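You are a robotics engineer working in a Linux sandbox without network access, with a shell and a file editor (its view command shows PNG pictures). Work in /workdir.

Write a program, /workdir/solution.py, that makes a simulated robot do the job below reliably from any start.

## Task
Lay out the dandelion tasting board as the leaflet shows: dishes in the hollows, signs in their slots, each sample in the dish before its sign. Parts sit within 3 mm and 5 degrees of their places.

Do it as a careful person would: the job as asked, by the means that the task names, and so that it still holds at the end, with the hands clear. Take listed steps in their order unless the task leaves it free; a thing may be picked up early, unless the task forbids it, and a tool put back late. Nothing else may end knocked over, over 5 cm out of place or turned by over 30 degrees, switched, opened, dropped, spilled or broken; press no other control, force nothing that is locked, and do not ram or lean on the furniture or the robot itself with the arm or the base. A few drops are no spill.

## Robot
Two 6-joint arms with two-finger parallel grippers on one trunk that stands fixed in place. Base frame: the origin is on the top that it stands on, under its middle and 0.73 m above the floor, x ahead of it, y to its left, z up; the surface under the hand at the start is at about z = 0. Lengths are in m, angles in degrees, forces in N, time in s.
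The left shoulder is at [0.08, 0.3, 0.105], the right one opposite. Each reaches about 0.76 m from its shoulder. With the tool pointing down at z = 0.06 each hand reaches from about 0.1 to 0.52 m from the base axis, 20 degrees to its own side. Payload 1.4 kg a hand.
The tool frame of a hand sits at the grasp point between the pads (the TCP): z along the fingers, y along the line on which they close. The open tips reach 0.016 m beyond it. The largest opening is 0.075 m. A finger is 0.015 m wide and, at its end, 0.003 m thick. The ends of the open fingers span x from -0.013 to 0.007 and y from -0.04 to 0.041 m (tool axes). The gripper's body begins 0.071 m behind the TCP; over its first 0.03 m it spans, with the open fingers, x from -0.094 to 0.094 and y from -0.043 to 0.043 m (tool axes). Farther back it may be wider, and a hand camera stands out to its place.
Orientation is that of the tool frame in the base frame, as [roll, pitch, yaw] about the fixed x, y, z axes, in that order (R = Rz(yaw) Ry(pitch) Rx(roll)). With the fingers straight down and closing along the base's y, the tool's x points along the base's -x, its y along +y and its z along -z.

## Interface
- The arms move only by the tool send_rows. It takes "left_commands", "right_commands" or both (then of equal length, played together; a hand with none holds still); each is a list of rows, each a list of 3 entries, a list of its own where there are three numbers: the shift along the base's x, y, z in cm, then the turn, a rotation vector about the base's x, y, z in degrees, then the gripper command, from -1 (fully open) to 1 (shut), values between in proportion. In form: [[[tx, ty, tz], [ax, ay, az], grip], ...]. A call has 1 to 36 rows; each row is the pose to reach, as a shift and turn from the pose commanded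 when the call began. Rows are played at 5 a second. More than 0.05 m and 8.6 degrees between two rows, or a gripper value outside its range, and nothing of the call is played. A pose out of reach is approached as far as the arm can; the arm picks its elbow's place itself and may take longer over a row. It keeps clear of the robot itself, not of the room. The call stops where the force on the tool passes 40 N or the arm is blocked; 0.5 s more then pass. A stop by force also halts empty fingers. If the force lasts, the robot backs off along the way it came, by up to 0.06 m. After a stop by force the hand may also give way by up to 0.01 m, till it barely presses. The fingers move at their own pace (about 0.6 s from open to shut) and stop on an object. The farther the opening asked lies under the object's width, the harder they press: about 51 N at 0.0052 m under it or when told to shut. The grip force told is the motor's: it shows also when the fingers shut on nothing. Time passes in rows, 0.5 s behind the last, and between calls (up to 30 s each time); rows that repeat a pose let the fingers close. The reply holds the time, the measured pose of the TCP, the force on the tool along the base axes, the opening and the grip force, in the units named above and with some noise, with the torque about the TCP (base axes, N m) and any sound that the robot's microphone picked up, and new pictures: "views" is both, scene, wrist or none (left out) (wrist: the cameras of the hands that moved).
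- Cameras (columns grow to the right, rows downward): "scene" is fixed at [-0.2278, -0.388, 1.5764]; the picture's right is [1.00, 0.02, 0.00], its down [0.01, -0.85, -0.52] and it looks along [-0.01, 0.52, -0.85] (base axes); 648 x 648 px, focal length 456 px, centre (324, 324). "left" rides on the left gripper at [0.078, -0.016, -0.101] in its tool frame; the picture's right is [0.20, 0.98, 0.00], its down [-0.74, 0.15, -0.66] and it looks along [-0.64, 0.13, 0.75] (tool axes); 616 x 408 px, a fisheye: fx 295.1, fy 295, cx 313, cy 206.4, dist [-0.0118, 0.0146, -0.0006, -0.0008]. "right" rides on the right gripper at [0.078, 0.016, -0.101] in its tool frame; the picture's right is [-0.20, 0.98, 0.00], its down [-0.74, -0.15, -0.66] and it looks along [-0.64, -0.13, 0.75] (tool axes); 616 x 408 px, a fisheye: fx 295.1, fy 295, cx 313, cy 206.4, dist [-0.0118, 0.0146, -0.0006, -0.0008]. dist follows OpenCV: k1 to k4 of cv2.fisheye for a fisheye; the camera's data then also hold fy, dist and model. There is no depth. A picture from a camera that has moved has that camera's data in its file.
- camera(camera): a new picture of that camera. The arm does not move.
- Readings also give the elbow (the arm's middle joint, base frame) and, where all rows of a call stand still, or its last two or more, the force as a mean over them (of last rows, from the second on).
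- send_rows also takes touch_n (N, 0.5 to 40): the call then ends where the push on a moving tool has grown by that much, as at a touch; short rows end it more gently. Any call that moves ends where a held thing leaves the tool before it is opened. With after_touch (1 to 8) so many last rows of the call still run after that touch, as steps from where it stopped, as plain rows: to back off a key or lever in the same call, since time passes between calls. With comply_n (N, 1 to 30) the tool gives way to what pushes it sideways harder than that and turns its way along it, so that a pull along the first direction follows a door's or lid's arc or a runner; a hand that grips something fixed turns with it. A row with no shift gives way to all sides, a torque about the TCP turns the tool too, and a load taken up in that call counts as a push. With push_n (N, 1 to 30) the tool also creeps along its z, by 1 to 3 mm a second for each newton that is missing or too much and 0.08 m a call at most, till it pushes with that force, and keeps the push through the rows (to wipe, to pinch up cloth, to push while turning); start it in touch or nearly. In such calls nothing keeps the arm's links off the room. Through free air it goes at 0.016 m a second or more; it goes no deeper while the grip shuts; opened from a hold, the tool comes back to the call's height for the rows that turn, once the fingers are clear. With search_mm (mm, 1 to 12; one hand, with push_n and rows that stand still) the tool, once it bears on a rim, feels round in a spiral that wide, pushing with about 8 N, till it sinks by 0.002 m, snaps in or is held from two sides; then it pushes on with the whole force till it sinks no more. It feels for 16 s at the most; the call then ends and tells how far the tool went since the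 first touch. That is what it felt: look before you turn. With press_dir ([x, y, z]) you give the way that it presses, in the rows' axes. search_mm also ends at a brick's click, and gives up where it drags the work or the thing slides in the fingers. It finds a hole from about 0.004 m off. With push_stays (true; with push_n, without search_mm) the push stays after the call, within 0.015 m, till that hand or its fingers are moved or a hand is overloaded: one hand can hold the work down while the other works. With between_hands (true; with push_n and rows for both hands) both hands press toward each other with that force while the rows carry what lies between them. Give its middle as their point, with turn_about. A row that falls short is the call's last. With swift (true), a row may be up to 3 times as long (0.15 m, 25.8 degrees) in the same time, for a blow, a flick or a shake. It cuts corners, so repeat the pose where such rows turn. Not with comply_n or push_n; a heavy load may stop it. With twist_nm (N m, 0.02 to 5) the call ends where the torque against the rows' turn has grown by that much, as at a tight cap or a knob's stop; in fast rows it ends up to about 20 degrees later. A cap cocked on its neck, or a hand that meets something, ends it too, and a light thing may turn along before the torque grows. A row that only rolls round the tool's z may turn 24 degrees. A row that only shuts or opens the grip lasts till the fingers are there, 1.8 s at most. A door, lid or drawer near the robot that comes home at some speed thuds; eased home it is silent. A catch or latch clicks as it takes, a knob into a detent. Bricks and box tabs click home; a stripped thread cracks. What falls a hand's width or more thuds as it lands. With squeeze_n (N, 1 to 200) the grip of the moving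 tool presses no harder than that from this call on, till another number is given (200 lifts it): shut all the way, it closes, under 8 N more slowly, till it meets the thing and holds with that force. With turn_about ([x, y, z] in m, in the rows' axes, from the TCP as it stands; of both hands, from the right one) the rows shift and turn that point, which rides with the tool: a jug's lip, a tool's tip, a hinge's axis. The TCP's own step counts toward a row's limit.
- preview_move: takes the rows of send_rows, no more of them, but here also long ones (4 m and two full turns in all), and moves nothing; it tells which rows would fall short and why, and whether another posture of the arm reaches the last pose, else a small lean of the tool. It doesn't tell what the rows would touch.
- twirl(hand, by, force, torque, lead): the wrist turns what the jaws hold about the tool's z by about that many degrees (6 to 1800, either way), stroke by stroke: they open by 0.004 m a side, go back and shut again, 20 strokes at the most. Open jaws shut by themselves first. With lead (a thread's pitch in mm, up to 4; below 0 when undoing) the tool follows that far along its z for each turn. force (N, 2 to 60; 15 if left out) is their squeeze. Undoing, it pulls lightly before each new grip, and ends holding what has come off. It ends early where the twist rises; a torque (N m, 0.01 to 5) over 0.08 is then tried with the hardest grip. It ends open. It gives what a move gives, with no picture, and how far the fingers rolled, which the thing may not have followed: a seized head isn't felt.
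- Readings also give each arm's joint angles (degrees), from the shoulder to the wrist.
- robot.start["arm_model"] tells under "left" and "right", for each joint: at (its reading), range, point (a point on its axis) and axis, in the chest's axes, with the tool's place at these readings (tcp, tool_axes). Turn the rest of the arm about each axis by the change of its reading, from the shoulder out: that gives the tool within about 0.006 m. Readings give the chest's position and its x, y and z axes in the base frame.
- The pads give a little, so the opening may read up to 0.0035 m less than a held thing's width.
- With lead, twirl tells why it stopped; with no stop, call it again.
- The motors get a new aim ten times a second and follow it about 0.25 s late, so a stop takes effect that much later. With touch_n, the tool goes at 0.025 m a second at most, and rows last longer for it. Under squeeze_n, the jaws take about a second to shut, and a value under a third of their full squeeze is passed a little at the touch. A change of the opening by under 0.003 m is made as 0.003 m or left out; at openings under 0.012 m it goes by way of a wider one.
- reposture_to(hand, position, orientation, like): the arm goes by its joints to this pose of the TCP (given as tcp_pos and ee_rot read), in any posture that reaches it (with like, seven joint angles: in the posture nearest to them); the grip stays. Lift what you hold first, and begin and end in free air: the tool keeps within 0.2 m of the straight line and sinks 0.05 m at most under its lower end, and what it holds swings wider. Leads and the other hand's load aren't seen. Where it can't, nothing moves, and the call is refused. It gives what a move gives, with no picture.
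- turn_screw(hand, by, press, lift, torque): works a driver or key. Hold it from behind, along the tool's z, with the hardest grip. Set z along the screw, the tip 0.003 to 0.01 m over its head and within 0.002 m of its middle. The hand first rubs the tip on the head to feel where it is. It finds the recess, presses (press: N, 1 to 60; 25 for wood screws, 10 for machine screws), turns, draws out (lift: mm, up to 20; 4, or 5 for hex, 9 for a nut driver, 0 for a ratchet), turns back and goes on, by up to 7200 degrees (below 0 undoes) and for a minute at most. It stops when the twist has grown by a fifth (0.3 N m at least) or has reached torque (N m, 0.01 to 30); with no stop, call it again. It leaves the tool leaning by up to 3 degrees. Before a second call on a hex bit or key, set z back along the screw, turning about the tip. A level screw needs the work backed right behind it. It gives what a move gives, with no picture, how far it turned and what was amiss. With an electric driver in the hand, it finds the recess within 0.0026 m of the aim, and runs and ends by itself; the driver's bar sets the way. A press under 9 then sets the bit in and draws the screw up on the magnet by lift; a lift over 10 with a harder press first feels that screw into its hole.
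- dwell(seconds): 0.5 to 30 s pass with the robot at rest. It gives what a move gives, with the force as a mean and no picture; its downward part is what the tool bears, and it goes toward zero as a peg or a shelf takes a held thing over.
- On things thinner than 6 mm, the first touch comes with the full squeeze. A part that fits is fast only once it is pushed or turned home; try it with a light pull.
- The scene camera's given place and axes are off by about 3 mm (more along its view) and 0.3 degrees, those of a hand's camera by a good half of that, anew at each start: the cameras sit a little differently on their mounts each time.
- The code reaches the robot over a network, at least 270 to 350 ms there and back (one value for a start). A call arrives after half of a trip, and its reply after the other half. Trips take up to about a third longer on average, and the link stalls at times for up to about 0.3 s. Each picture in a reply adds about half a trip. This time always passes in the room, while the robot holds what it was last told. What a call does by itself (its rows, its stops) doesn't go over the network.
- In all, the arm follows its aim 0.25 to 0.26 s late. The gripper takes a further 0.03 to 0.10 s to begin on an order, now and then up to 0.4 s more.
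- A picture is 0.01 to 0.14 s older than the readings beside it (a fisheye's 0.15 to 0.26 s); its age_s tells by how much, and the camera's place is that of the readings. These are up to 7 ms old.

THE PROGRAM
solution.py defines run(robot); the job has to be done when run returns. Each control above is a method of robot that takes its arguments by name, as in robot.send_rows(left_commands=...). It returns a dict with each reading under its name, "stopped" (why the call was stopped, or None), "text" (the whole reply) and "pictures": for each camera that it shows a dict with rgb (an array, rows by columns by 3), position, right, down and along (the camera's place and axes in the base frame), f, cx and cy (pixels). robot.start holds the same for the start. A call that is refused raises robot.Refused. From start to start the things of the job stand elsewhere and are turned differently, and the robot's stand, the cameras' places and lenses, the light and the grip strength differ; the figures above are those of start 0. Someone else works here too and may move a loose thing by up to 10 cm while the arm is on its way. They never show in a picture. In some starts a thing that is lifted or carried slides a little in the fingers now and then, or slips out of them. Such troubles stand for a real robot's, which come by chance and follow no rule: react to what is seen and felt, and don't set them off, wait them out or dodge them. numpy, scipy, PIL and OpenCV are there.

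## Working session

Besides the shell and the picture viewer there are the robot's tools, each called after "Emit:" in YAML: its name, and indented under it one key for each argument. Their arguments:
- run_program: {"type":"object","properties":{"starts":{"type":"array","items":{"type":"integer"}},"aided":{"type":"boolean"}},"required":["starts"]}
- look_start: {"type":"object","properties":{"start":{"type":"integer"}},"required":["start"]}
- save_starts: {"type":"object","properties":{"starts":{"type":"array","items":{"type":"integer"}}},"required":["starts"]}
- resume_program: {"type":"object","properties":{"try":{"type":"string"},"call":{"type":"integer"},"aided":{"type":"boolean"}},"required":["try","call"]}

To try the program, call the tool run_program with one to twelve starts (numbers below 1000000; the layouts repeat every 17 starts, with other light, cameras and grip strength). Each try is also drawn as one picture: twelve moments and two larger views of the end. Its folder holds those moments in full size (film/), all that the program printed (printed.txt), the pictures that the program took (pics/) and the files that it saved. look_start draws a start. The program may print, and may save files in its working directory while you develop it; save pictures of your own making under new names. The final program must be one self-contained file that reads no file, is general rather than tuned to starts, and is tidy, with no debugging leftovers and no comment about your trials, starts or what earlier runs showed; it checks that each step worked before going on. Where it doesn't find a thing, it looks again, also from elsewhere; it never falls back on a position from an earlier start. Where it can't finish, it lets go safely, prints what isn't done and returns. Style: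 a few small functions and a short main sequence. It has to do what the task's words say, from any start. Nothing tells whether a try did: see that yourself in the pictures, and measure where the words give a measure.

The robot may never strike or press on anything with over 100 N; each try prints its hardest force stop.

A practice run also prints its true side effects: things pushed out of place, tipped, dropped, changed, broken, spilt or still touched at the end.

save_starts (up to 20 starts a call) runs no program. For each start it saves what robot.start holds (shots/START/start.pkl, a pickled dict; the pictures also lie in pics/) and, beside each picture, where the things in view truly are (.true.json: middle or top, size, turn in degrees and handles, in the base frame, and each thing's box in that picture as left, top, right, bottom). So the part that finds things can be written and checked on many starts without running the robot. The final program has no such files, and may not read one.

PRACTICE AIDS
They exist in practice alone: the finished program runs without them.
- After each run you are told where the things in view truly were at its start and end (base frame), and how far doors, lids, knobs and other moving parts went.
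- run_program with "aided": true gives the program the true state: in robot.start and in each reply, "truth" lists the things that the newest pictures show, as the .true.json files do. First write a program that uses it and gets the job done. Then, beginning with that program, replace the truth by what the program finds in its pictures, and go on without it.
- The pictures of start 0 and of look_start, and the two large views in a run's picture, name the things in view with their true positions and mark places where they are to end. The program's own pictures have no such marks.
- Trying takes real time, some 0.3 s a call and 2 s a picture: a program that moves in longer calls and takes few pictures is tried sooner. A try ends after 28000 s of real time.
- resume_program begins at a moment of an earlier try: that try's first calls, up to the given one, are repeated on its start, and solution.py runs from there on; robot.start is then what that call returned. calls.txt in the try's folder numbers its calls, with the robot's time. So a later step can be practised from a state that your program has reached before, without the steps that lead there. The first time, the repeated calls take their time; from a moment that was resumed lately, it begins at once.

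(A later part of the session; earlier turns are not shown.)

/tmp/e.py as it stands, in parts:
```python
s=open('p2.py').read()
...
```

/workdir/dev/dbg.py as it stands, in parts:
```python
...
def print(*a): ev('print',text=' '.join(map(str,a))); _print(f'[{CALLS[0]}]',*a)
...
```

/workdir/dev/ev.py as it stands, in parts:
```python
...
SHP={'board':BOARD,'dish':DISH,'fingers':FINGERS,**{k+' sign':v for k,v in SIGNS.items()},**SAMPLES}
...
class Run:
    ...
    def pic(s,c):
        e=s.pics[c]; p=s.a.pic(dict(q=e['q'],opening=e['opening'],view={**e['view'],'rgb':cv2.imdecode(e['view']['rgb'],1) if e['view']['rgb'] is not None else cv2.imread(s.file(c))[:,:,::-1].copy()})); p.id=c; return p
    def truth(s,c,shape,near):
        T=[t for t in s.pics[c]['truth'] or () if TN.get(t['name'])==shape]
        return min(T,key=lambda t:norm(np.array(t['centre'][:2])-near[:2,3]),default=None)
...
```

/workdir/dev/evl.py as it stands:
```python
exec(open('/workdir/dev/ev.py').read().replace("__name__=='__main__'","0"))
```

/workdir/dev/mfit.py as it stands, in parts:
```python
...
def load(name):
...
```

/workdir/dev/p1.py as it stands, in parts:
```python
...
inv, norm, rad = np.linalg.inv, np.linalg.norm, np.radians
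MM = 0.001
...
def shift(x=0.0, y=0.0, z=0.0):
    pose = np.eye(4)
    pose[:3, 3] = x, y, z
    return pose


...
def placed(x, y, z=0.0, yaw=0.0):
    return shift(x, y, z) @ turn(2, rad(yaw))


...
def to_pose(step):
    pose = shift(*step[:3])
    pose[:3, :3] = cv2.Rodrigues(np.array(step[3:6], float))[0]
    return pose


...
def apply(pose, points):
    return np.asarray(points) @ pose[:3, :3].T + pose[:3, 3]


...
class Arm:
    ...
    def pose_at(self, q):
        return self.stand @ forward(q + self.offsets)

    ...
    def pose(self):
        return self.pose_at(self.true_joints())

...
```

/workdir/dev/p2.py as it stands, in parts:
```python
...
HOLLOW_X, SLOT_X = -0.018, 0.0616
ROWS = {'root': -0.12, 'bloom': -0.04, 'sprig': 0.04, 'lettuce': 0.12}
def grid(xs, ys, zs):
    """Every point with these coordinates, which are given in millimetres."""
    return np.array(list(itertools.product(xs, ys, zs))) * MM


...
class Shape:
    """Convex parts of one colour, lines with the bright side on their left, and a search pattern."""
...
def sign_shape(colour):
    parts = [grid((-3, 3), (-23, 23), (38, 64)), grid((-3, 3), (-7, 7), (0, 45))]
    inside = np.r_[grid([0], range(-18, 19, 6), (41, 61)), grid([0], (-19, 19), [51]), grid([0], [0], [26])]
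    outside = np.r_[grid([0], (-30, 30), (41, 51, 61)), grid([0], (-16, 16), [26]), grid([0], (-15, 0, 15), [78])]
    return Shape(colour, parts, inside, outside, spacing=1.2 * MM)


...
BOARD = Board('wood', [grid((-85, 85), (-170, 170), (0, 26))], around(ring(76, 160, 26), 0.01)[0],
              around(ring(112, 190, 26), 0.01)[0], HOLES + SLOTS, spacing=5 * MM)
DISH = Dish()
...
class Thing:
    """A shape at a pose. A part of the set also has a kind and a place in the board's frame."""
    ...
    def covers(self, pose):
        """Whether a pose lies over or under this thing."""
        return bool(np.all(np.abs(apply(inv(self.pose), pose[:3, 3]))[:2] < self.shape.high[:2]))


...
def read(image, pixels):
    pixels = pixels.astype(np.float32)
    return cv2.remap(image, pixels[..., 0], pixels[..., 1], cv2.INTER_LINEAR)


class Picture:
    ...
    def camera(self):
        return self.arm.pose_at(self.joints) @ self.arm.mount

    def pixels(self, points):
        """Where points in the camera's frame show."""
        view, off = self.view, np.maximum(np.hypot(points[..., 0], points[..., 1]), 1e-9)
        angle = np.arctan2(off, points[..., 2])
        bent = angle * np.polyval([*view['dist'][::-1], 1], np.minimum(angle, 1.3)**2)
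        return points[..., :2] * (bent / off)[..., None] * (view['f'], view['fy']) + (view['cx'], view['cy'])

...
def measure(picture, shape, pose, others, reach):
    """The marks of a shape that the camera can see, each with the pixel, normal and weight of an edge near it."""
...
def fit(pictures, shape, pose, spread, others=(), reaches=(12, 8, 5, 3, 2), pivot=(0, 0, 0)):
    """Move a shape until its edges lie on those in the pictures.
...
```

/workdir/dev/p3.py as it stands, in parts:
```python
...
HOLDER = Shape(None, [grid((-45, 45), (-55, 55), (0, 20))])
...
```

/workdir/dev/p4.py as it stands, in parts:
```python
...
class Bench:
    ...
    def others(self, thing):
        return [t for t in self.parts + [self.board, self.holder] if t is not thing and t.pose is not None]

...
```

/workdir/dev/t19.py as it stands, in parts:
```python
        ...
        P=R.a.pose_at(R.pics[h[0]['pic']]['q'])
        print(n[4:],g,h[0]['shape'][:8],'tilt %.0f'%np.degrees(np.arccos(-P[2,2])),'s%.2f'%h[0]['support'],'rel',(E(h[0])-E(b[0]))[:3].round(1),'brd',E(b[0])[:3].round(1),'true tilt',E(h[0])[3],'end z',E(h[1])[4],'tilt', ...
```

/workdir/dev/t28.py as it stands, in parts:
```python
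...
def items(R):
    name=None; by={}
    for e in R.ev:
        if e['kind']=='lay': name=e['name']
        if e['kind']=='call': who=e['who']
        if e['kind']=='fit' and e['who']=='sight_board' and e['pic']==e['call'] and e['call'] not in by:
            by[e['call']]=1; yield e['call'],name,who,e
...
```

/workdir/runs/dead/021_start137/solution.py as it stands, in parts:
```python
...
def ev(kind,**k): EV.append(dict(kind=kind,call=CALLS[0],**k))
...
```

View /workdir/dev/m2.png

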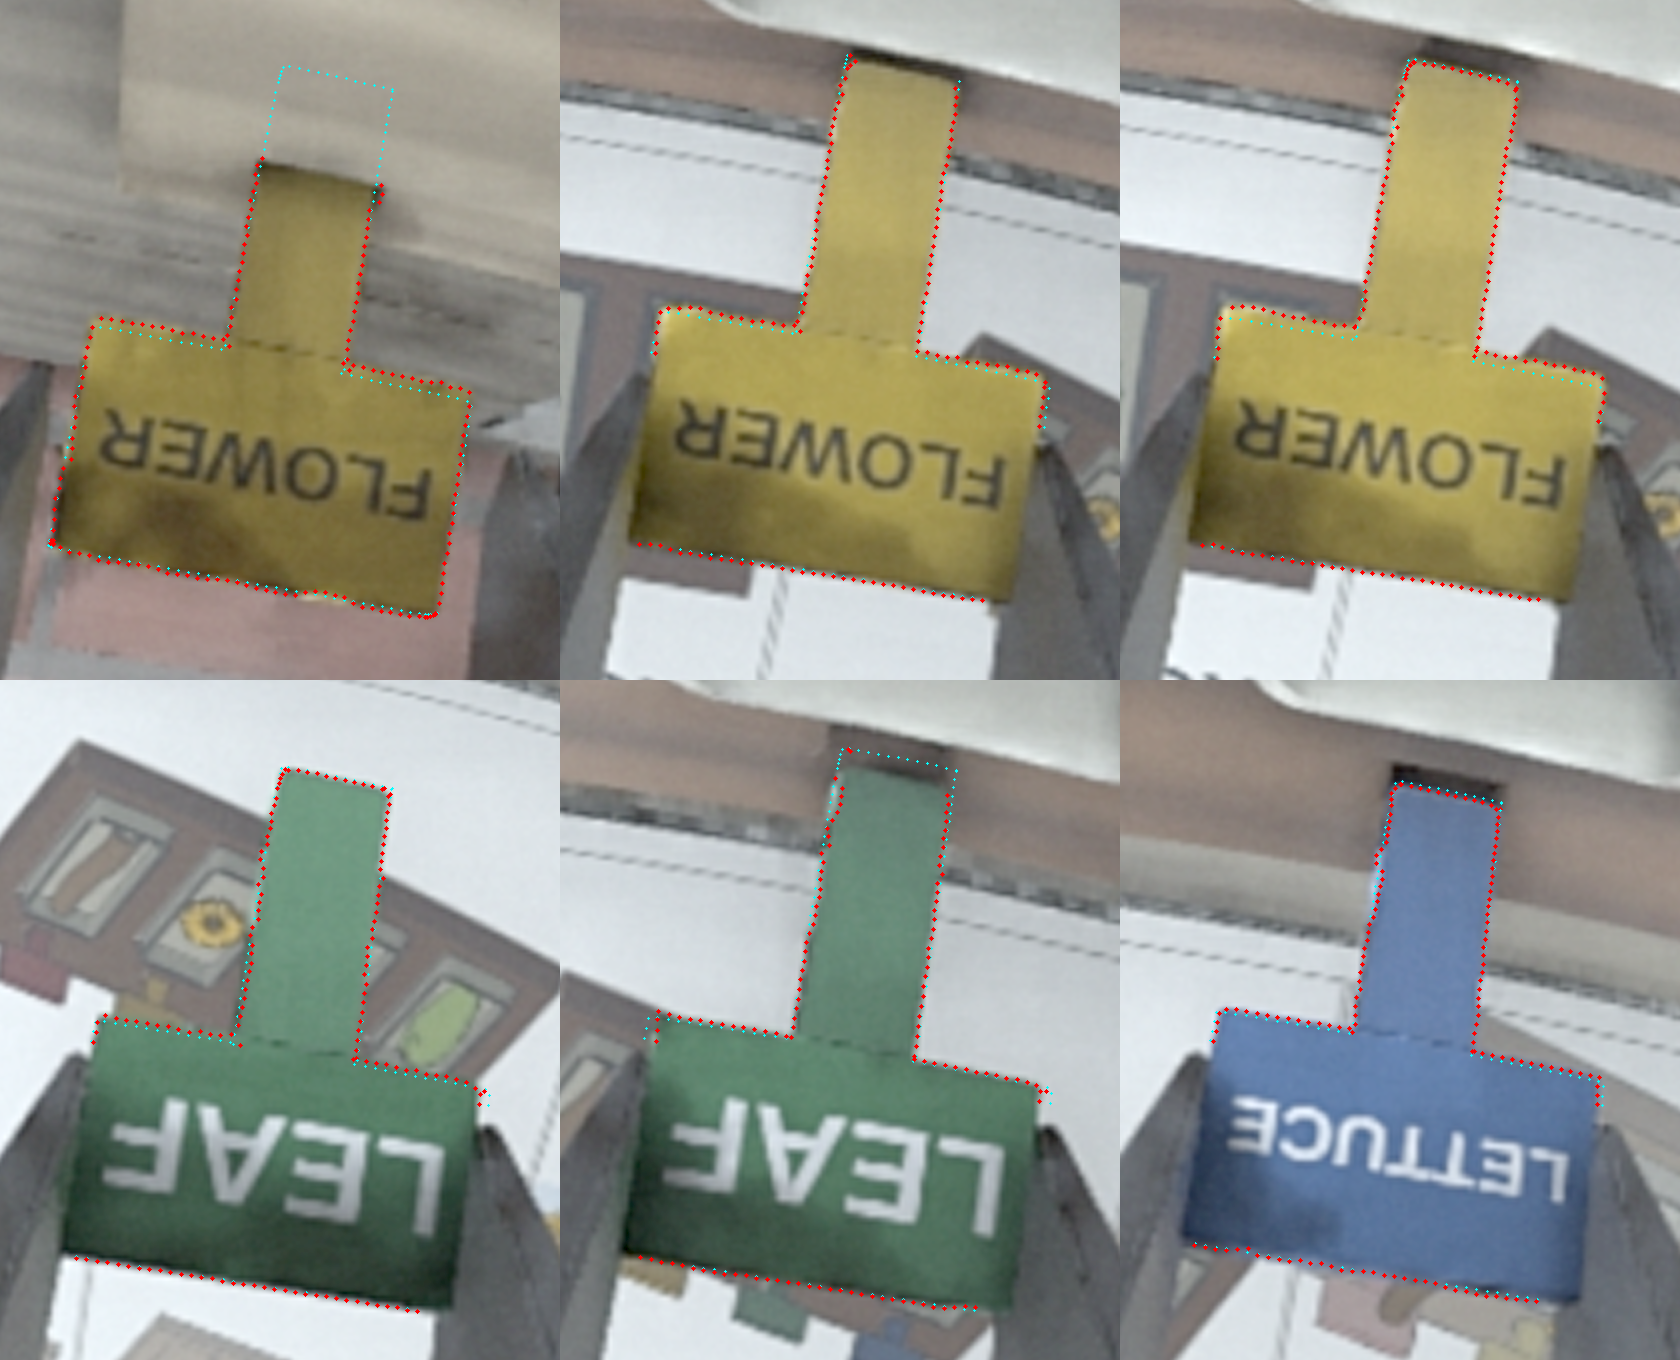

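```bash
cd /workdir/dev; nproc; python3 - <<'E'
import pickle
D=pickle.load(open('/workdir/runs/029_start233/ev.pkl','rb'))
print([t for t in D['end'] if 'sign' in t['name']])
E
cat > t71.py <<'E'
exec(open('/workdir/dev/evl.py').read())
import random
def collect():
    S=[]
    for d in sorted(glob.glob('/workdir/runs/02[0369]_*')):
        if not os.path.exists(d+'/ev.pkl'): continue
        R=Run(os.path.basename(d)); seen=set()
        for e in R.ev:
            if e['kind']=='fit' and e['shape'] and 'sign' in e['shape'] and e['pic']==e['call'] and e['who'] in('slid','refit') and e['support']>.75 and e['pose'][2,2]>.98 and e['pic'] not in seen:
                seen.add(e['pic'])
                try: p=R.pic(e['pic'])
                except Exception as x: continue
                cam=p.camera(); loc=apply(inv(e['pose']),cam[:3,3])
                if norm(loc)>.2: continue
                t=R.truth(e['pic'],e['shape'],e['pose'])
                S.append(dict(run=os.path.basename(d),c=e['pic'],e=e,truth=t,elev=np.degrees(np.arctan2(loc[2]-.04,norm(loc[:2])))))
    return S
if __name__=='__main__':
    S=collect(); pickle.dump(S,open('signs.pkl','wb')); print(len(S),np.histogram([s['elev'] for s in S],range(-20,90,10)))
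E
time python3 t71.py
```

```text
2
[{'name': 'lettuce sign', 'centre': [0.45, 0.343, 0.042], 'size': [0.046, 0.006, 0.064], 'yaw': -92.0, 'tilt': 0, 'foot_top_z': [0.01, 0.074]}, {'name': 'leaf sign', 'centre': [0.45, 0.263, 0.042], 'size': [0.046, 0.006, 0.064], 'yaw': -91.0, 'tilt': 3, 'foot_top_z': [0.01, 0.074]}, {'name': 'flower sign', 'centre': [0.536, -0.079, 0.023], 'size': [0.046, 0.006, 0.064], 'yaw': -19.0, 'tilt': 90, 'foot_top_z': [0.02, 0.026]}, {'name': 'root sign', 'centre': [0.445, 0.103, 0.042], 'size': [0.046, 0.006, 0.064], 'yaw': -92.0, 'tilt': 0, 'foot_top_z': [0.01, 0.074]}]
917 (array([  0,   0,  24, 166,  76, 383, 268,   0,   0,   0]), array([-20, -10,   0,  10,  20,  30,  40,  50,  60,  70,  80]))
real	0m17.545s
user	0m14.447s
sys	0m0.466s
```

```bash
cd /workdir/dev; cat > t72.py <<'E'
exec(open('/workdir/dev/evl.py').read())
S=pickle.load(open('signs.pkl','rb')); import random; random.seed(1)
S=random.sample([s for s in S if s['elev']<28],90)+random.sample([s for s in S if s['elev']>=28],110); S.sort(key=lambda s:s['run'])
COL={'root':'red','bloom':'yellow','sprig':'green','lettuce':'blue'}
RR={}
for s in S:
    R=RR.setdefault(s['run'],None) or Run(s['run']); RR[s['run']]=R; s['p']=R.pic(s['c'])
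def shape(col,P):
    t,w,zb,sw=P[:4]
    return Shape(col,[grid((-t,t),(-w,w),(zb,64)),grid((-t,t),(-sw,sw),(0,45))],spacing=1.2*MM)
def solve(sel,P):
    H=np.zeros((5,5)); g=np.zeros(5); rr=[]; sup=[]
    for s in sel:
        e=s['e']; p=s['p']; sh=shape(COL[e['shape'].split()[0]],P); others=[Thing(n,SHP.get(n,HOLDER),q) for n,q in e['others']]
        if e['who']=='refit': others.append(Thing('h',Shape(None,[grid((-20,20),(-20,20),(-5,15))]),e['pose']))
        f=fit([p],sh,e['pose'],(3,3,3,2,3,2),others,(8,5,4,3),pivot=(0,0,.05)); m=measure(p,sh,f.pose,others,4); m=m[m[:,7]>0]
        if len(m)<40: continue
        X=m[:,:3]; cam=inv(p.camera())@f.pose
        def res(st,d):
            Y=X.copy(); plate=(np.abs(X[:,1])>(P[3]+.1)*MM)|(X[:,2]>.05)
            Y[:,0]+=np.sign(X[:,0])*(np.abs(X[:,0])>(P[0]-.01)*MM)*d[0]*MM
            Y[:,1]+=np.sign(X[:,1])*((np.abs(X[:,1])>(P[1]-.01)*MM)*d[1]+(~plate&(np.abs(X[:,1])>(P[3]-.01)*MM))*d[3])*MM
            Y[:,2]+=plate*(np.abs(X[:,2]-P[2]*MM)<1e-5)*d[2]*MM
            return np.sum((p.pixels(apply(cam@to_pose(st),Y))-m[:,3:5])*m[:,5:7],1)+d[4]
        r=res(np.zeros(6),np.zeros(5)); Jp=np.array([res(n,np.zeros(5))-r for n in 1e-5*np.eye(6)]).T/1e-5; Js=np.array([res(np.zeros(6),n)-r for n in 1e-2*np.eye(5)]).T/1e-2
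        W=m[:,7]/(1+(r/1.5)**2); pri=np.diag(np.r_[[.004]*3,rad([2,3,2])]**-2.)
        App=Jp.T@(W[:,None]*Jp)+pri; Aps=Jp.T@(W[:,None]*Js); K=np.linalg.solve(App,Aps)
        H+=Js.T@(W[:,None]*Js)-Aps.T@K; g+=Js.T@(W*r)-K.T@(Jp.T@(W*r)); rr.append(np.median(np.abs(r))); sup.append(f.support)
    return -np.linalg.solve(H,g),np.mean(rr),np.mean(sup),-np.linalg.solve(H[:4,:4],g[:4])
P=np.array([3,23,38,7.])
for it in range(3):
    for name,sel in (('low',[s for s in S if s['elev']<28]),('high',[s for s in S if s['elev']>=28]),('all',S)):
        d,r,su,d4=solve(sel,P); print(name,P,'d',d,'d4',d4,'%.3f %.3f'%(r,su))
    P=P+d4
E
time python3 t72.py
```

```text
low [ 3. 23. 38.  7.] d [-0.63 -0.59 -0.15 -0.51 -1.22] d4 [-0.01 -0.58 -0.48 -0.1 ] 0.478 0.975
high [ 3. 23. 38.  7.] d [ 0.24 -0.34 -0.41 -0.17 -0.05] d4 [ 0.26 -0.33 -0.42 -0.15] 0.386 0.992
all [ 3. 23. 38.  7.] d [-0.04 -0.48 -0.32 -0.34 -0.55] d4 [ 0.16 -0.47 -0.47 -0.14] 0.427 0.984
low [ 3.16 22.53 37.53  6.86] d [-0.67 -0.08 -0.21 -0.17 -0.64] d4 [-0.42 -0.04 -0.43  0.06] 0.317 0.992
high [ 3.16 22.53 37.53  6.86] d [ 0.24  0.39 -0.74  0.37  0.8 ] d4 [-0.11  0.12 -0.45  0.02] 0.241 0.997
all [ 3.16 22.53 37.53  6.86] d [-0.17  0.04 -0.43  0.01 -0.06] d4 [-0.16  0.05 -0.45  0.03] 0.275 0.995
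low [ 3.   22.58 37.07  6.89] d [-0.53  0.01 -0.12 -0.06 -0.32] d4 [-0.42  0.04 -0.26  0.06] 0.293 0.994
high [ 3.   22.58 37.07  6.89] d [ 0.34  0.51 -0.61  0.45  0.97] d4 [-0.06  0.15 -0.22  0.01] 0.216 0.998
all [ 3.   22.58 37.07  6.89] d [-0.1   0.13 -0.33  0.08  0.14] d4 [-0.13  0.11 -0.26  0.03] 0.251 0.996
real	0m50.492s
user	0m49.573s
sys	0m1.004s
```

```bash
cd /workdir/dev; sed -i 's/^P=np.array(\[3,23,38,7.\])/P=np.array([2.85,22.7,36.6,6.95])/' t72.py; time python3 t72.py
```

```text
low [ 2.85 22.7  36.6   6.95] d [-0.44  0.02  0.11 -0.08 -0.3 ] d4 [-0.35  0.06 -0.04  0.03] 0.301 0.993
high [ 2.85 22.7  36.6   6.95] d [ 0.44  0.49 -0.35  0.44  1.  ] d4 [ 0.03  0.12  0.07 -0.01] 0.212 0.998
all [ 2.85 22.7  36.6   6.95] d [-0.04  0.13 -0.11  0.07  0.16] d4 [-0.07  0.1  -0.02  0.  ] 0.252 0.996
low [ 2.78 22.8  36.58  6.95] d [-0.37 -0.03  0.11 -0.08 -0.29] d4 [-0.28 -0.   -0.02  0.03] 0.294 0.992
high [ 2.78 22.8  36.58  6.95] d [ 0.39  0.2  -0.02  0.21  0.53] d4 [ 0.1   0.05  0.1  -0.02] 0.209 0.997
all [ 2.78 22.8  36.58  6.95] d [0.01 0.03 0.   0.01 0.03] d4 [ 0.    0.03  0.01 -0.  ] 0.247 0.995
low [ 2.78 22.83 36.59  6.95] d [-0.39 -0.06  0.11 -0.09 -0.32] d4 [-0.26 -0.06  0.02  0.02] 0.293 0.992
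high [ 2.78 22.83 36.59  6.95] d [ 0.39  0.19 -0.03  0.21  0.52] d4 [ 0.1   0.05  0.08 -0.01] 0.207 0.997
all [ 2.78 22.83 36.59  6.95] d [ 0.   -0.01  0.04 -0.02 -0.04] d4 [ 0.01 -0.01  0.03 -0.  ] 0.245 0.995
real	0m54.900s
user	0m52.618s
sys	0m0.980s
```

```bash
cd /workdir/dev; mkdir -p old28; cp p?.py old28/; python3 - <<'E'
s=open('p2.py').read()
s=s.replace("parts = [grid((-3, 3), (-23, 23), (38, 64)), grid((-3, 3), (-7, 7), (0, 45))]","parts = [grid((-2.8, 2.8), (-22.8, 22.8), (36.6, 64)), grid((-2.8, 2.8), (-7, 7), (0, 45))]")
open('p2.py','w').write(s)
E
cat > t73.py <<'E'
exec(open('/workdir/dev/evl.py').read())
def things(L): return [Thing(n,SHP.get(n,HOLDER),q) for n,q in L]
def cases(name):
    R=Run(name); calls={e['call']:e for e in R.ev if e['kind']=='call'}; B=None; FF={}
    for e in R.ev:
        if e['kind']=='fit': FF.setdefault(e['pic'],[]).append(e)
    first=None; n=0
    for c,p in R.pics.items():
        for t in p['truth'] or ():
            if t['name']=='tasting board': B=placed(*t['centre'][:2],0,t['yaw']+90)
        F=FF.get(c,[]); S=[e for e in F if e['who']=='slid' and 'sign' in e['shape']]; Bd=[e for e in F if e['shape']=='board']
        if not S or not Bd: continue
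        s=S[0]; t=R.truth(c,s['shape'],s['pose'])
        if not t or Bd[0]['support']<.55 or B is None: continue
        if 'go' in calls[c]['who']: n=0
        n+=1
        if n>5 or t['tilt']>6: continue
        yield R,c,n,B,s,Bd[0],t
def work(name):
    out=[]
    for R,c,n,B,s,b,t in cases(name):
        try: p=R.pic(c)
        except Exception: continue
        y=ROWS[s['shape'].split()[0]]; Rb=B[:3,:3].T; slot=(SLOT_X,y,.026)
        if n==1: board0=b['start']
        tool=R.a.pose_at(p.joints); tilt=np.degrees(np.arccos(-tool[2,2]))
        f=fit([p],SHP[s['shape']],s['start'],s['spread'],things(s['others']),**s['kw'])
        es=lambda P:Rb@(apply(P,(0,0,.032))-t['centre'])*1000
        eb=lambda P:Rb@(apply(P,slot)-apply(B,slot))*1000
        O=things(b['others']); D=[d for d in O if d.shape is DISH and d.covers(b['start']@shift(HOLLOW_X,y))]
        if not D: continue
        o=dict(run=name,c=c,n=n,tilt=tilt,name=s['shape'],old=es(s['pose']),new=es(f.pose),sup=(s['support'],f.support),board=eb(b['pose']),start=eb(b['start']),tt=t['tilt'],
               pitch=np.degrees(np.arcsin((inv(B)@f.pose)[0,2])))
        d=D[0]; now=b['pose']@inv(b['start']); rest=[Thing(x.name,x.shape,now@x.pose if b['start'][2,2] and Thing('b',BOARD,b['start']).covers(x.pose) and x.name!=s['shape'] else x.pose) for x in O if x is not d]+[Thing('board',BOARD,b['pose'])]
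        g=fit([p],DISH,now@d.pose,(4,4,1,.3,.3,1),rest,(6,4,3,2)); o['dish']=eb(g.pose@inv(d.pose)@b['start']); o['dsup']=(g.support,g.count)
        g=fit([p],DISH,now@d.pose,(4,4,1,.3,.3,.3),rest,(6,4,3,2)); o['dish2']=eb(g.pose@inv(d.pose)@b['start'])
        out.append(o)
    return out
if __name__=='__main__':
    from multiprocessing import Pool
    N=[os.path.basename(d) for d in sorted(glob.glob('/workdir/runs/0[12][01369]_*')) if os.path.exists(d+'/ev.pkl') and os.path.basename(d)>'019']
    with Pool(2) as P: O=sum(P.map(work,N),[])
    pickle.dump(O,open('t73.pkl','wb')); print(len(O))
E
time OMP_NUM_THREADS=1 python3 t73.py; cat > t74.py <<'E'
import pickle,numpy as np
np.set_printoptions(precision=1,suppress=True,linewidth=200)
O=pickle.load(open('t73.pkl','rb'))
for lo,hi in ((0,24),(24,31),(31,40),(40,60)):
  for nm,sel in (('high',lambda o:o['n']==1),('low',lambda o:o['n']>1)):
    S=[o for o in O if lo<=o['tilt']<hi and sel(o)]
    if not S: continue
    print(lo,hi,nm,len(S),'sup',np.mean([o['sup'] for o in S],0).round(2).tolist(),'dsup',np.median([o['dsup'] for o in S],0).round(2).tolist())
    for a,b in (('old','board'),('new','board'),('new','dish'),('new','dish2')):
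        d=np.array([o[a]-o[b] for o in S]); print('   ',a,b,'mean',d.mean(0),'sd',d.std(0),'max',np.abs(d).max(0))
E
python3 t74.py
```

```text
645
0 24 high 119 sup [0.9, 0.99] dsup [1.0, 48.0]
    old board mean [ 0.9  0.2 -0.5] sd [0.8 0.6 0.6] max [2.9 1.6 1.9]
    new board mean [ 1.2  0.2 -0.5] sd [0.8 0.6 0.7] max [3.2 1.6 2.2]
    new dish mean [ 1.7  0.3 -0.4] sd [0.9 0.6 0.7] max [3.9 1.9 2.2]
    new dish2 mean [ 1.7  0.3 -0.4] sd [0.9 0.6 0.7] max [3.9 1.8 2.1]
0 24 low 373 sup [0.92, 0.99] dsup [1.0, 66.0]
    old board mean [ 0.2  0.1 -0.6] sd [0.9 0.6 0.6] max [2.5 1.8 2. ]
    new board mean [ 1.3  0.3 -0.8] sd [0.8 0.6 0.6] max [3.4 1.9 2.3]
    new dish mean [ 1.9  0.5 -0.6] sd [0.9 0.6 0.6] max [4.2 1.9 2.3]
    new dish2 mean [ 2.   0.4 -0.6] sd [0.9 0.6 0.6] max [4.2 1.8 2.3]
24 31 high 24 sup [0.85, 0.99] dsup [1.0, 44.0]
    old board mean [ 0.7  0.4 -0.2] sd [0.7 0.6 0.6] max [2.3 1.2 1.4]
    new board mean [ 0.9  0.5 -0.1] sd [0.7 0.6 0.5] max [2.1 1.1 1.3]
    new dish mean [1.7 0.5 0. ] sd [0.6 0.6 0.6] max [2.8 1.3 1.5]
    new dish2 mean [1.7 0.5 0. ] sd [0.6 0.6 0.6] max [2.8 1.3 1.5]
24 31 low 37 sup [0.93, 0.97] dsup [1.0, 65.0]
    old board mean [ 0.5  0.6 -0.9] sd [0.7 0.5 0.7] max [2.2 1.4 2.4]
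    new board mean [ 1.5  0.7 -0.8] sd [0.7 0.5 0.5] max [3.1 1.6 1.7]
    new dish mean [ 2.1  0.7 -0.4] sd [0.6 0.5 0.5] max [3.3 1.7 1.6]
    new dish2 mean [ 2.2  0.7 -0.4] sd [0.6 0.6 0.6] max [3.3 1.8 1.6]
31 40 high 19 sup [0.86, 0.99] dsup [1.0, 34.0]
    old board mean [ 0.3  0.5 -0.1] sd [1.1 0.3 0.4] max [1.9 1.3 0.8]
    new board mean [ 0.9  0.6 -0.2] sd [0.9 0.3 0.4] max [2.3 1.2 0.8]
    new dish mean [ 1.5  0.7 -0.1] sd [1.  0.4 0.4] max [2.9 1.5 0.8]
    new dish2 mean [ 1.5  0.7 -0.1] sd [1.  0.4 0.4] max [2.9 1.5 0.8]
31 40 low 28 sup [0.92, 0.99] dsup [1.0, 67.0]
    old board mean [-0.5  0.7 -0.4] sd [1.1 0.5 0.5] max [2.2 1.4 1.5]
    new board mean [ 1.   0.9 -0.5] sd [1.1 0.5 0.5] max [2.6 1.5 1.3]
    new dish mean [ 1.6  1.  -0.1] sd [1.3 0.5 0.5] max [3.7 1.7 0.9]
    new dish2 mean [ 1.7  0.9 -0.1] sd [1.3 0.4 0.5] max [3.7 1.6 0.9]
40 60 high 11 sup [0.89, 0.99] dsup [0.0, 0.0]
    old board mean [-0.6  0.2  0.5] sd [1.6 0.4 0.4] max [4.  0.9 1.1]
    new board mean [0.1 0.2 0.6] sd [0.9 0.4 0.4] max [1.8 0.8 1.2]
    new dish mean [0.1 0.3 0.6] sd [0.9 0.5 0.4] max [1.8 1.3 1.2]
    new dish2 mean [0.1 0.3 0.6] sd [0.9 0.5 0.4] max [1.8 1.3 1.2]
40 60 low 34 sup [0.87, 0.98] dsup [1.0, 70.0]
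    old board mean [-2.6  0.6  0.6] sd [1.9 1.1 0.5] max [6.  2.8 1.7]
    new board mean [-1.6  0.7  0.7] sd [1.3 1.2 0.5] max [4.1 2.8 1.8]
    new dish mean [-0.1  0.6  0.6] sd [0.8 0.4 0.4] max [2.  1.2 1.3]
    new dish2 mean [-0.   0.4  0.6] sd [0.8 0.4 0.4] max [1.9 1.  1.3]
real	0m31.146s
user	0m58.168s
sys	0m0.651s
```

```bash
cd /workdir/dev; cat > t75.py <<'E'
exec(open('/workdir/dev/t73.py').read().replace("__name__=='__main__'","0"))
COL={'root':'red','bloom':'yellow','sprig':'green','lettuce':'blue'}
def slab(t,w,z0,z1,b):
    return np.r_[grid((-t,t),(b-w,w-b),(z0+b,z1-b)),grid((b-t,t-b),(-w,w),(z0,z1))] if b else grid((-t,t),(-w,w),(z0,z1))
V={'old':(3,23,38,64,7,0,0),'new':(2.8,22.8,36.6,64,7,0,0),'b.6':(3,23,36.6,64,7,0,.6),'b1':(3,22.8,36.5,64,7,0,1),'b1s':(3,22.7,36.5,63.8,6.9,.2,1),'s':(2.8,22.6,36.5,63.7,6.9,.3,0),'t2':(2.2,22.8,36.5,64,7,0,0)}
SHV={k:{n:Shape(c,[slab(t,w,zb,zt,b),slab(t,sw,z0,45,b)],spacing=1.2*MM) for n,c in COL.items()} for k,(t,w,zb,zt,sw,z0,b) in V.items()}
def work(name):
    out=[]
    for R,c,n,B,s,b,t in cases(name):
        if n==1: continue
        try: p=R.pic(c)
        except Exception: continue
        Rb=B[:3,:3].T; o=dict(run=name,c=c,tt=t['tilt'])
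        for k in V:
            f=fit([p],SHV[k][s['shape'].split()[0]],s['start'],s['spread'],things(s['others']),**s['kw'])
            o[k]=np.r_[Rb@(apply(f.pose,(0,0,.032))-t['centre'])*1000,np.degrees(np.arcsin((inv(B)@f.pose)[0,2])),f.support]
        out.append(o)
    return out
if __name__=='__main__':
    from multiprocessing import Pool
    N=[os.path.basename(d) for d in sorted(glob.glob('/workdir/runs/0[12][01369]_*')) if os.path.exists(d+'/ev.pkl') and os.path.basename(d)>'019']
    with Pool(2) as P: Q=sum(P.map(work,N),[])
    O={(o['run'],o['c']):o for o in pickle.load(open('t73.pkl','rb'))}; Q=[{**O[q['run'],q['c']],**q} for q in Q if (q['run'],q['c']) in O]
    pickle.dump(Q,open('t75.pkl','wb'))
    for lo,hi in ((0,24),(24,31),(31,40),(40,60)):
        S=[q for q in Q if lo<=q['tilt']<hi]; print(lo,hi,len(S),'true tilt',np.mean([q['tt'] for q in S]))
        for k in V:
            a=np.array([q[k] for q in S]); d=a[:,:3]-[q['board'] for q in S]; e=a[:,:3]-[q['dish2'] for q in S]
            print('  %-4s'%k,'board',d.mean(0).round(1),d.std(0).round(1),'dish',e.mean(0).round(1),e.std(0).round(1),'pitch %.1f %.1f sup %.3f'%(a[:,3].mean(),a[:,3].std(),a[:,4].mean()))
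E
time OMP_NUM_THREADS=1 python3 t75.py
```

```text
0 24 373 true tilt 1.0670241286863271
  old  board [ 0.2  0.1 -0.6] [0.9 0.6 0.6] dish [ 0.9  0.2 -0.4] [1.  0.6 0.6] pitch 0.8 1.5 sup 0.922
  new  board [ 1.3  0.3 -0.8] [0.8 0.6 0.6] dish [ 2.   0.4 -0.6] [0.9 0.6 0.6] pitch 0.3 1.4 sup 0.989
  b.6  board [ 0.6  0.2 -0.4] [0.8 0.6 0.5] dish [ 1.2  0.3 -0.2] [0.9 0.6 0.6] pitch 0.8 1.4 sup 0.985
  b1   board [-0.3  0.2  0.3] [0.8 0.6 0.6] dish [0.3 0.2 0.5] [0.9 0.6 0.6] pitch 1.1 1.3 sup 0.973
  b1s  board [-0.8  0.1  0.7] [0.8 0.6 0.6] dish [-0.2  0.2  0.9] [0.9 0.6 0.6] pitch 1.4 1.3 sup 0.971
  s    board [ 0.7  0.3 -0.2] [0.8 0.6 0.6] dish [ 1.4  0.3 -0. ] [0.9 0.6 0.7] pitch 0.6 1.4 sup 0.987
  t2   board [0.1 0.2 0. ] [0.8 0.6 0.6] dish [0.7 0.3 0.2] [0.9 0.6 0.6] pitch 0.9 1.4 sup 0.984
24 31 37 true tilt 1.8918918918918919
  old  board [ 0.5  0.6 -0.9] [0.7 0.5 0.7] dish [ 1.2  0.6 -0.5] [0.7 0.6 0.7] pitch -0.3 0.9 sup 0.934
  new  board [ 1.5  0.7 -0.8] [0.7 0.5 0.5] dish [ 2.2  0.7 -0.4] [0.6 0.6 0.6] pitch 1.1 1.5 sup 0.969
  b.6  board [ 1.   0.7 -0.6] [0.7 0.5 0.5] dish [ 1.6  0.7 -0.2] [0.6 0.6 0.6] pitch 1.3 1.4 sup 0.972
  b1   board [ 0.2  0.6 -0.2] [0.7 0.5 0.5] dish [0.8 0.6 0.2] [0.7 0.6 0.6] pitch 1.4 1.4 sup 0.969
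  b1s  board [-0.5  0.6  0.2] [0.7 0.5 0.6] dish [0.1 0.5 0.6] [0.7 0.6 0.6] pitch 1.5 1.3 sup 0.970
  s    board [ 0.8  0.7 -0.2] [0.7 0.5 0.5] dish [1.4 0.6 0.2] [0.7 0.6 0.6] pitch 1.5 1.5 sup 0.969
  t2   board [ 0.5  0.7 -0.3] [0.7 0.5 0.5] dish [1.1 0.6 0.1] [0.7 0.6 0.6] pitch 1.3 1.4 sup 0.969
31 40 28 true tilt 2.392857142857143
  old  board [-0.5  0.7 -0.4] [1.1 0.5 0.5] dish [ 0.2  0.7 -0.1] [1.2 0.5 0.5] pitch 0.4 1.0 sup 0.923
  new  board [ 1.   0.9 -0.5] [1.1 0.5 0.5] dish [ 1.7  0.9 -0.1] [1.3 0.4 0.5] pitch 1.4 1.5 sup 0.986
  b.6  board [ 0.5  0.9 -0.3] [1.1 0.5 0.5] dish [ 1.2  0.8 -0. ] [1.3 0.4 0.5] pitch 1.6 1.4 sup 0.988
  b1   board [-0.3  0.8 -0.1] [1.1 0.5 0.5] dish [0.4 0.8 0.3] [1.3 0.4 0.5] pitch 1.6 1.3 sup 0.984
  b1s  board [-1.   0.7  0.3] [1.1 0.5 0.5] dish [-0.3  0.7  0.7] [1.3 0.4 0.5] pitch 1.8 1.2 sup 0.987
  s    board [0.1 0.8 0. ] [1.1 0.5 0.5] dish [0.8 0.8 0.4] [1.3 0.4 0.5] pitch 1.8 1.5 sup 0.984
  t2   board [ 0.1  0.8 -0.2] [1.1 0.5 0.5] dish [0.8 0.8 0.2] [1.3 0.4 0.5] pitch 1.6 1.4 sup 0.989
40 60 34 true tilt 2.764705882352941
  old  board [-2.6  0.6  0.6] [1.9 1.1 0.5] dish [-1.   0.3  0.5] [1.7 0.4 0.5] pitch 0.3 1.2 sup 0.868
  new  board [-1.6  0.7  0.7] [1.3 1.2 0.5] dish [-0.   0.4  0.6] [0.8 0.4 0.4] pitch 1.5 1.1 sup 0.982
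  b.6  board [-1.8  0.7  0.7] [1.3 1.2 0.5] dish [-0.3  0.4  0.6] [0.9 0.4 0.4] pitch 1.6 1.1 sup 0.981
  b1   board [-2.4  0.6  0.8] [1.2 1.2 0.5] dish [-0.9  0.4  0.7] [0.8 0.4 0.4] pitch 1.9 1.1 sup 0.979
  b1s  board [-3.2  0.6  1.1] [1.2 1.2 0.5] dish [-1.7  0.3  1. ] [0.8 0.4 0.4] pitch 2.0 1.0 sup 0.989
  s    board [-2.7  0.6  1.1] [1.3 1.2 0.5] dish [-1.1  0.3  1. ] [0.8 0.4 0.4] pitch 1.9 1.1 sup 0.984
  t2   board [-2.2  0.7  0.8] [1.3 1.2 0.5] dish [-0.6  0.4  0.7] [0.8 0.4 0.4] pitch 1.8 1.1 sup 0.980
real	0m58.851s
user	1m51.026s
sys	0m0.622s
```

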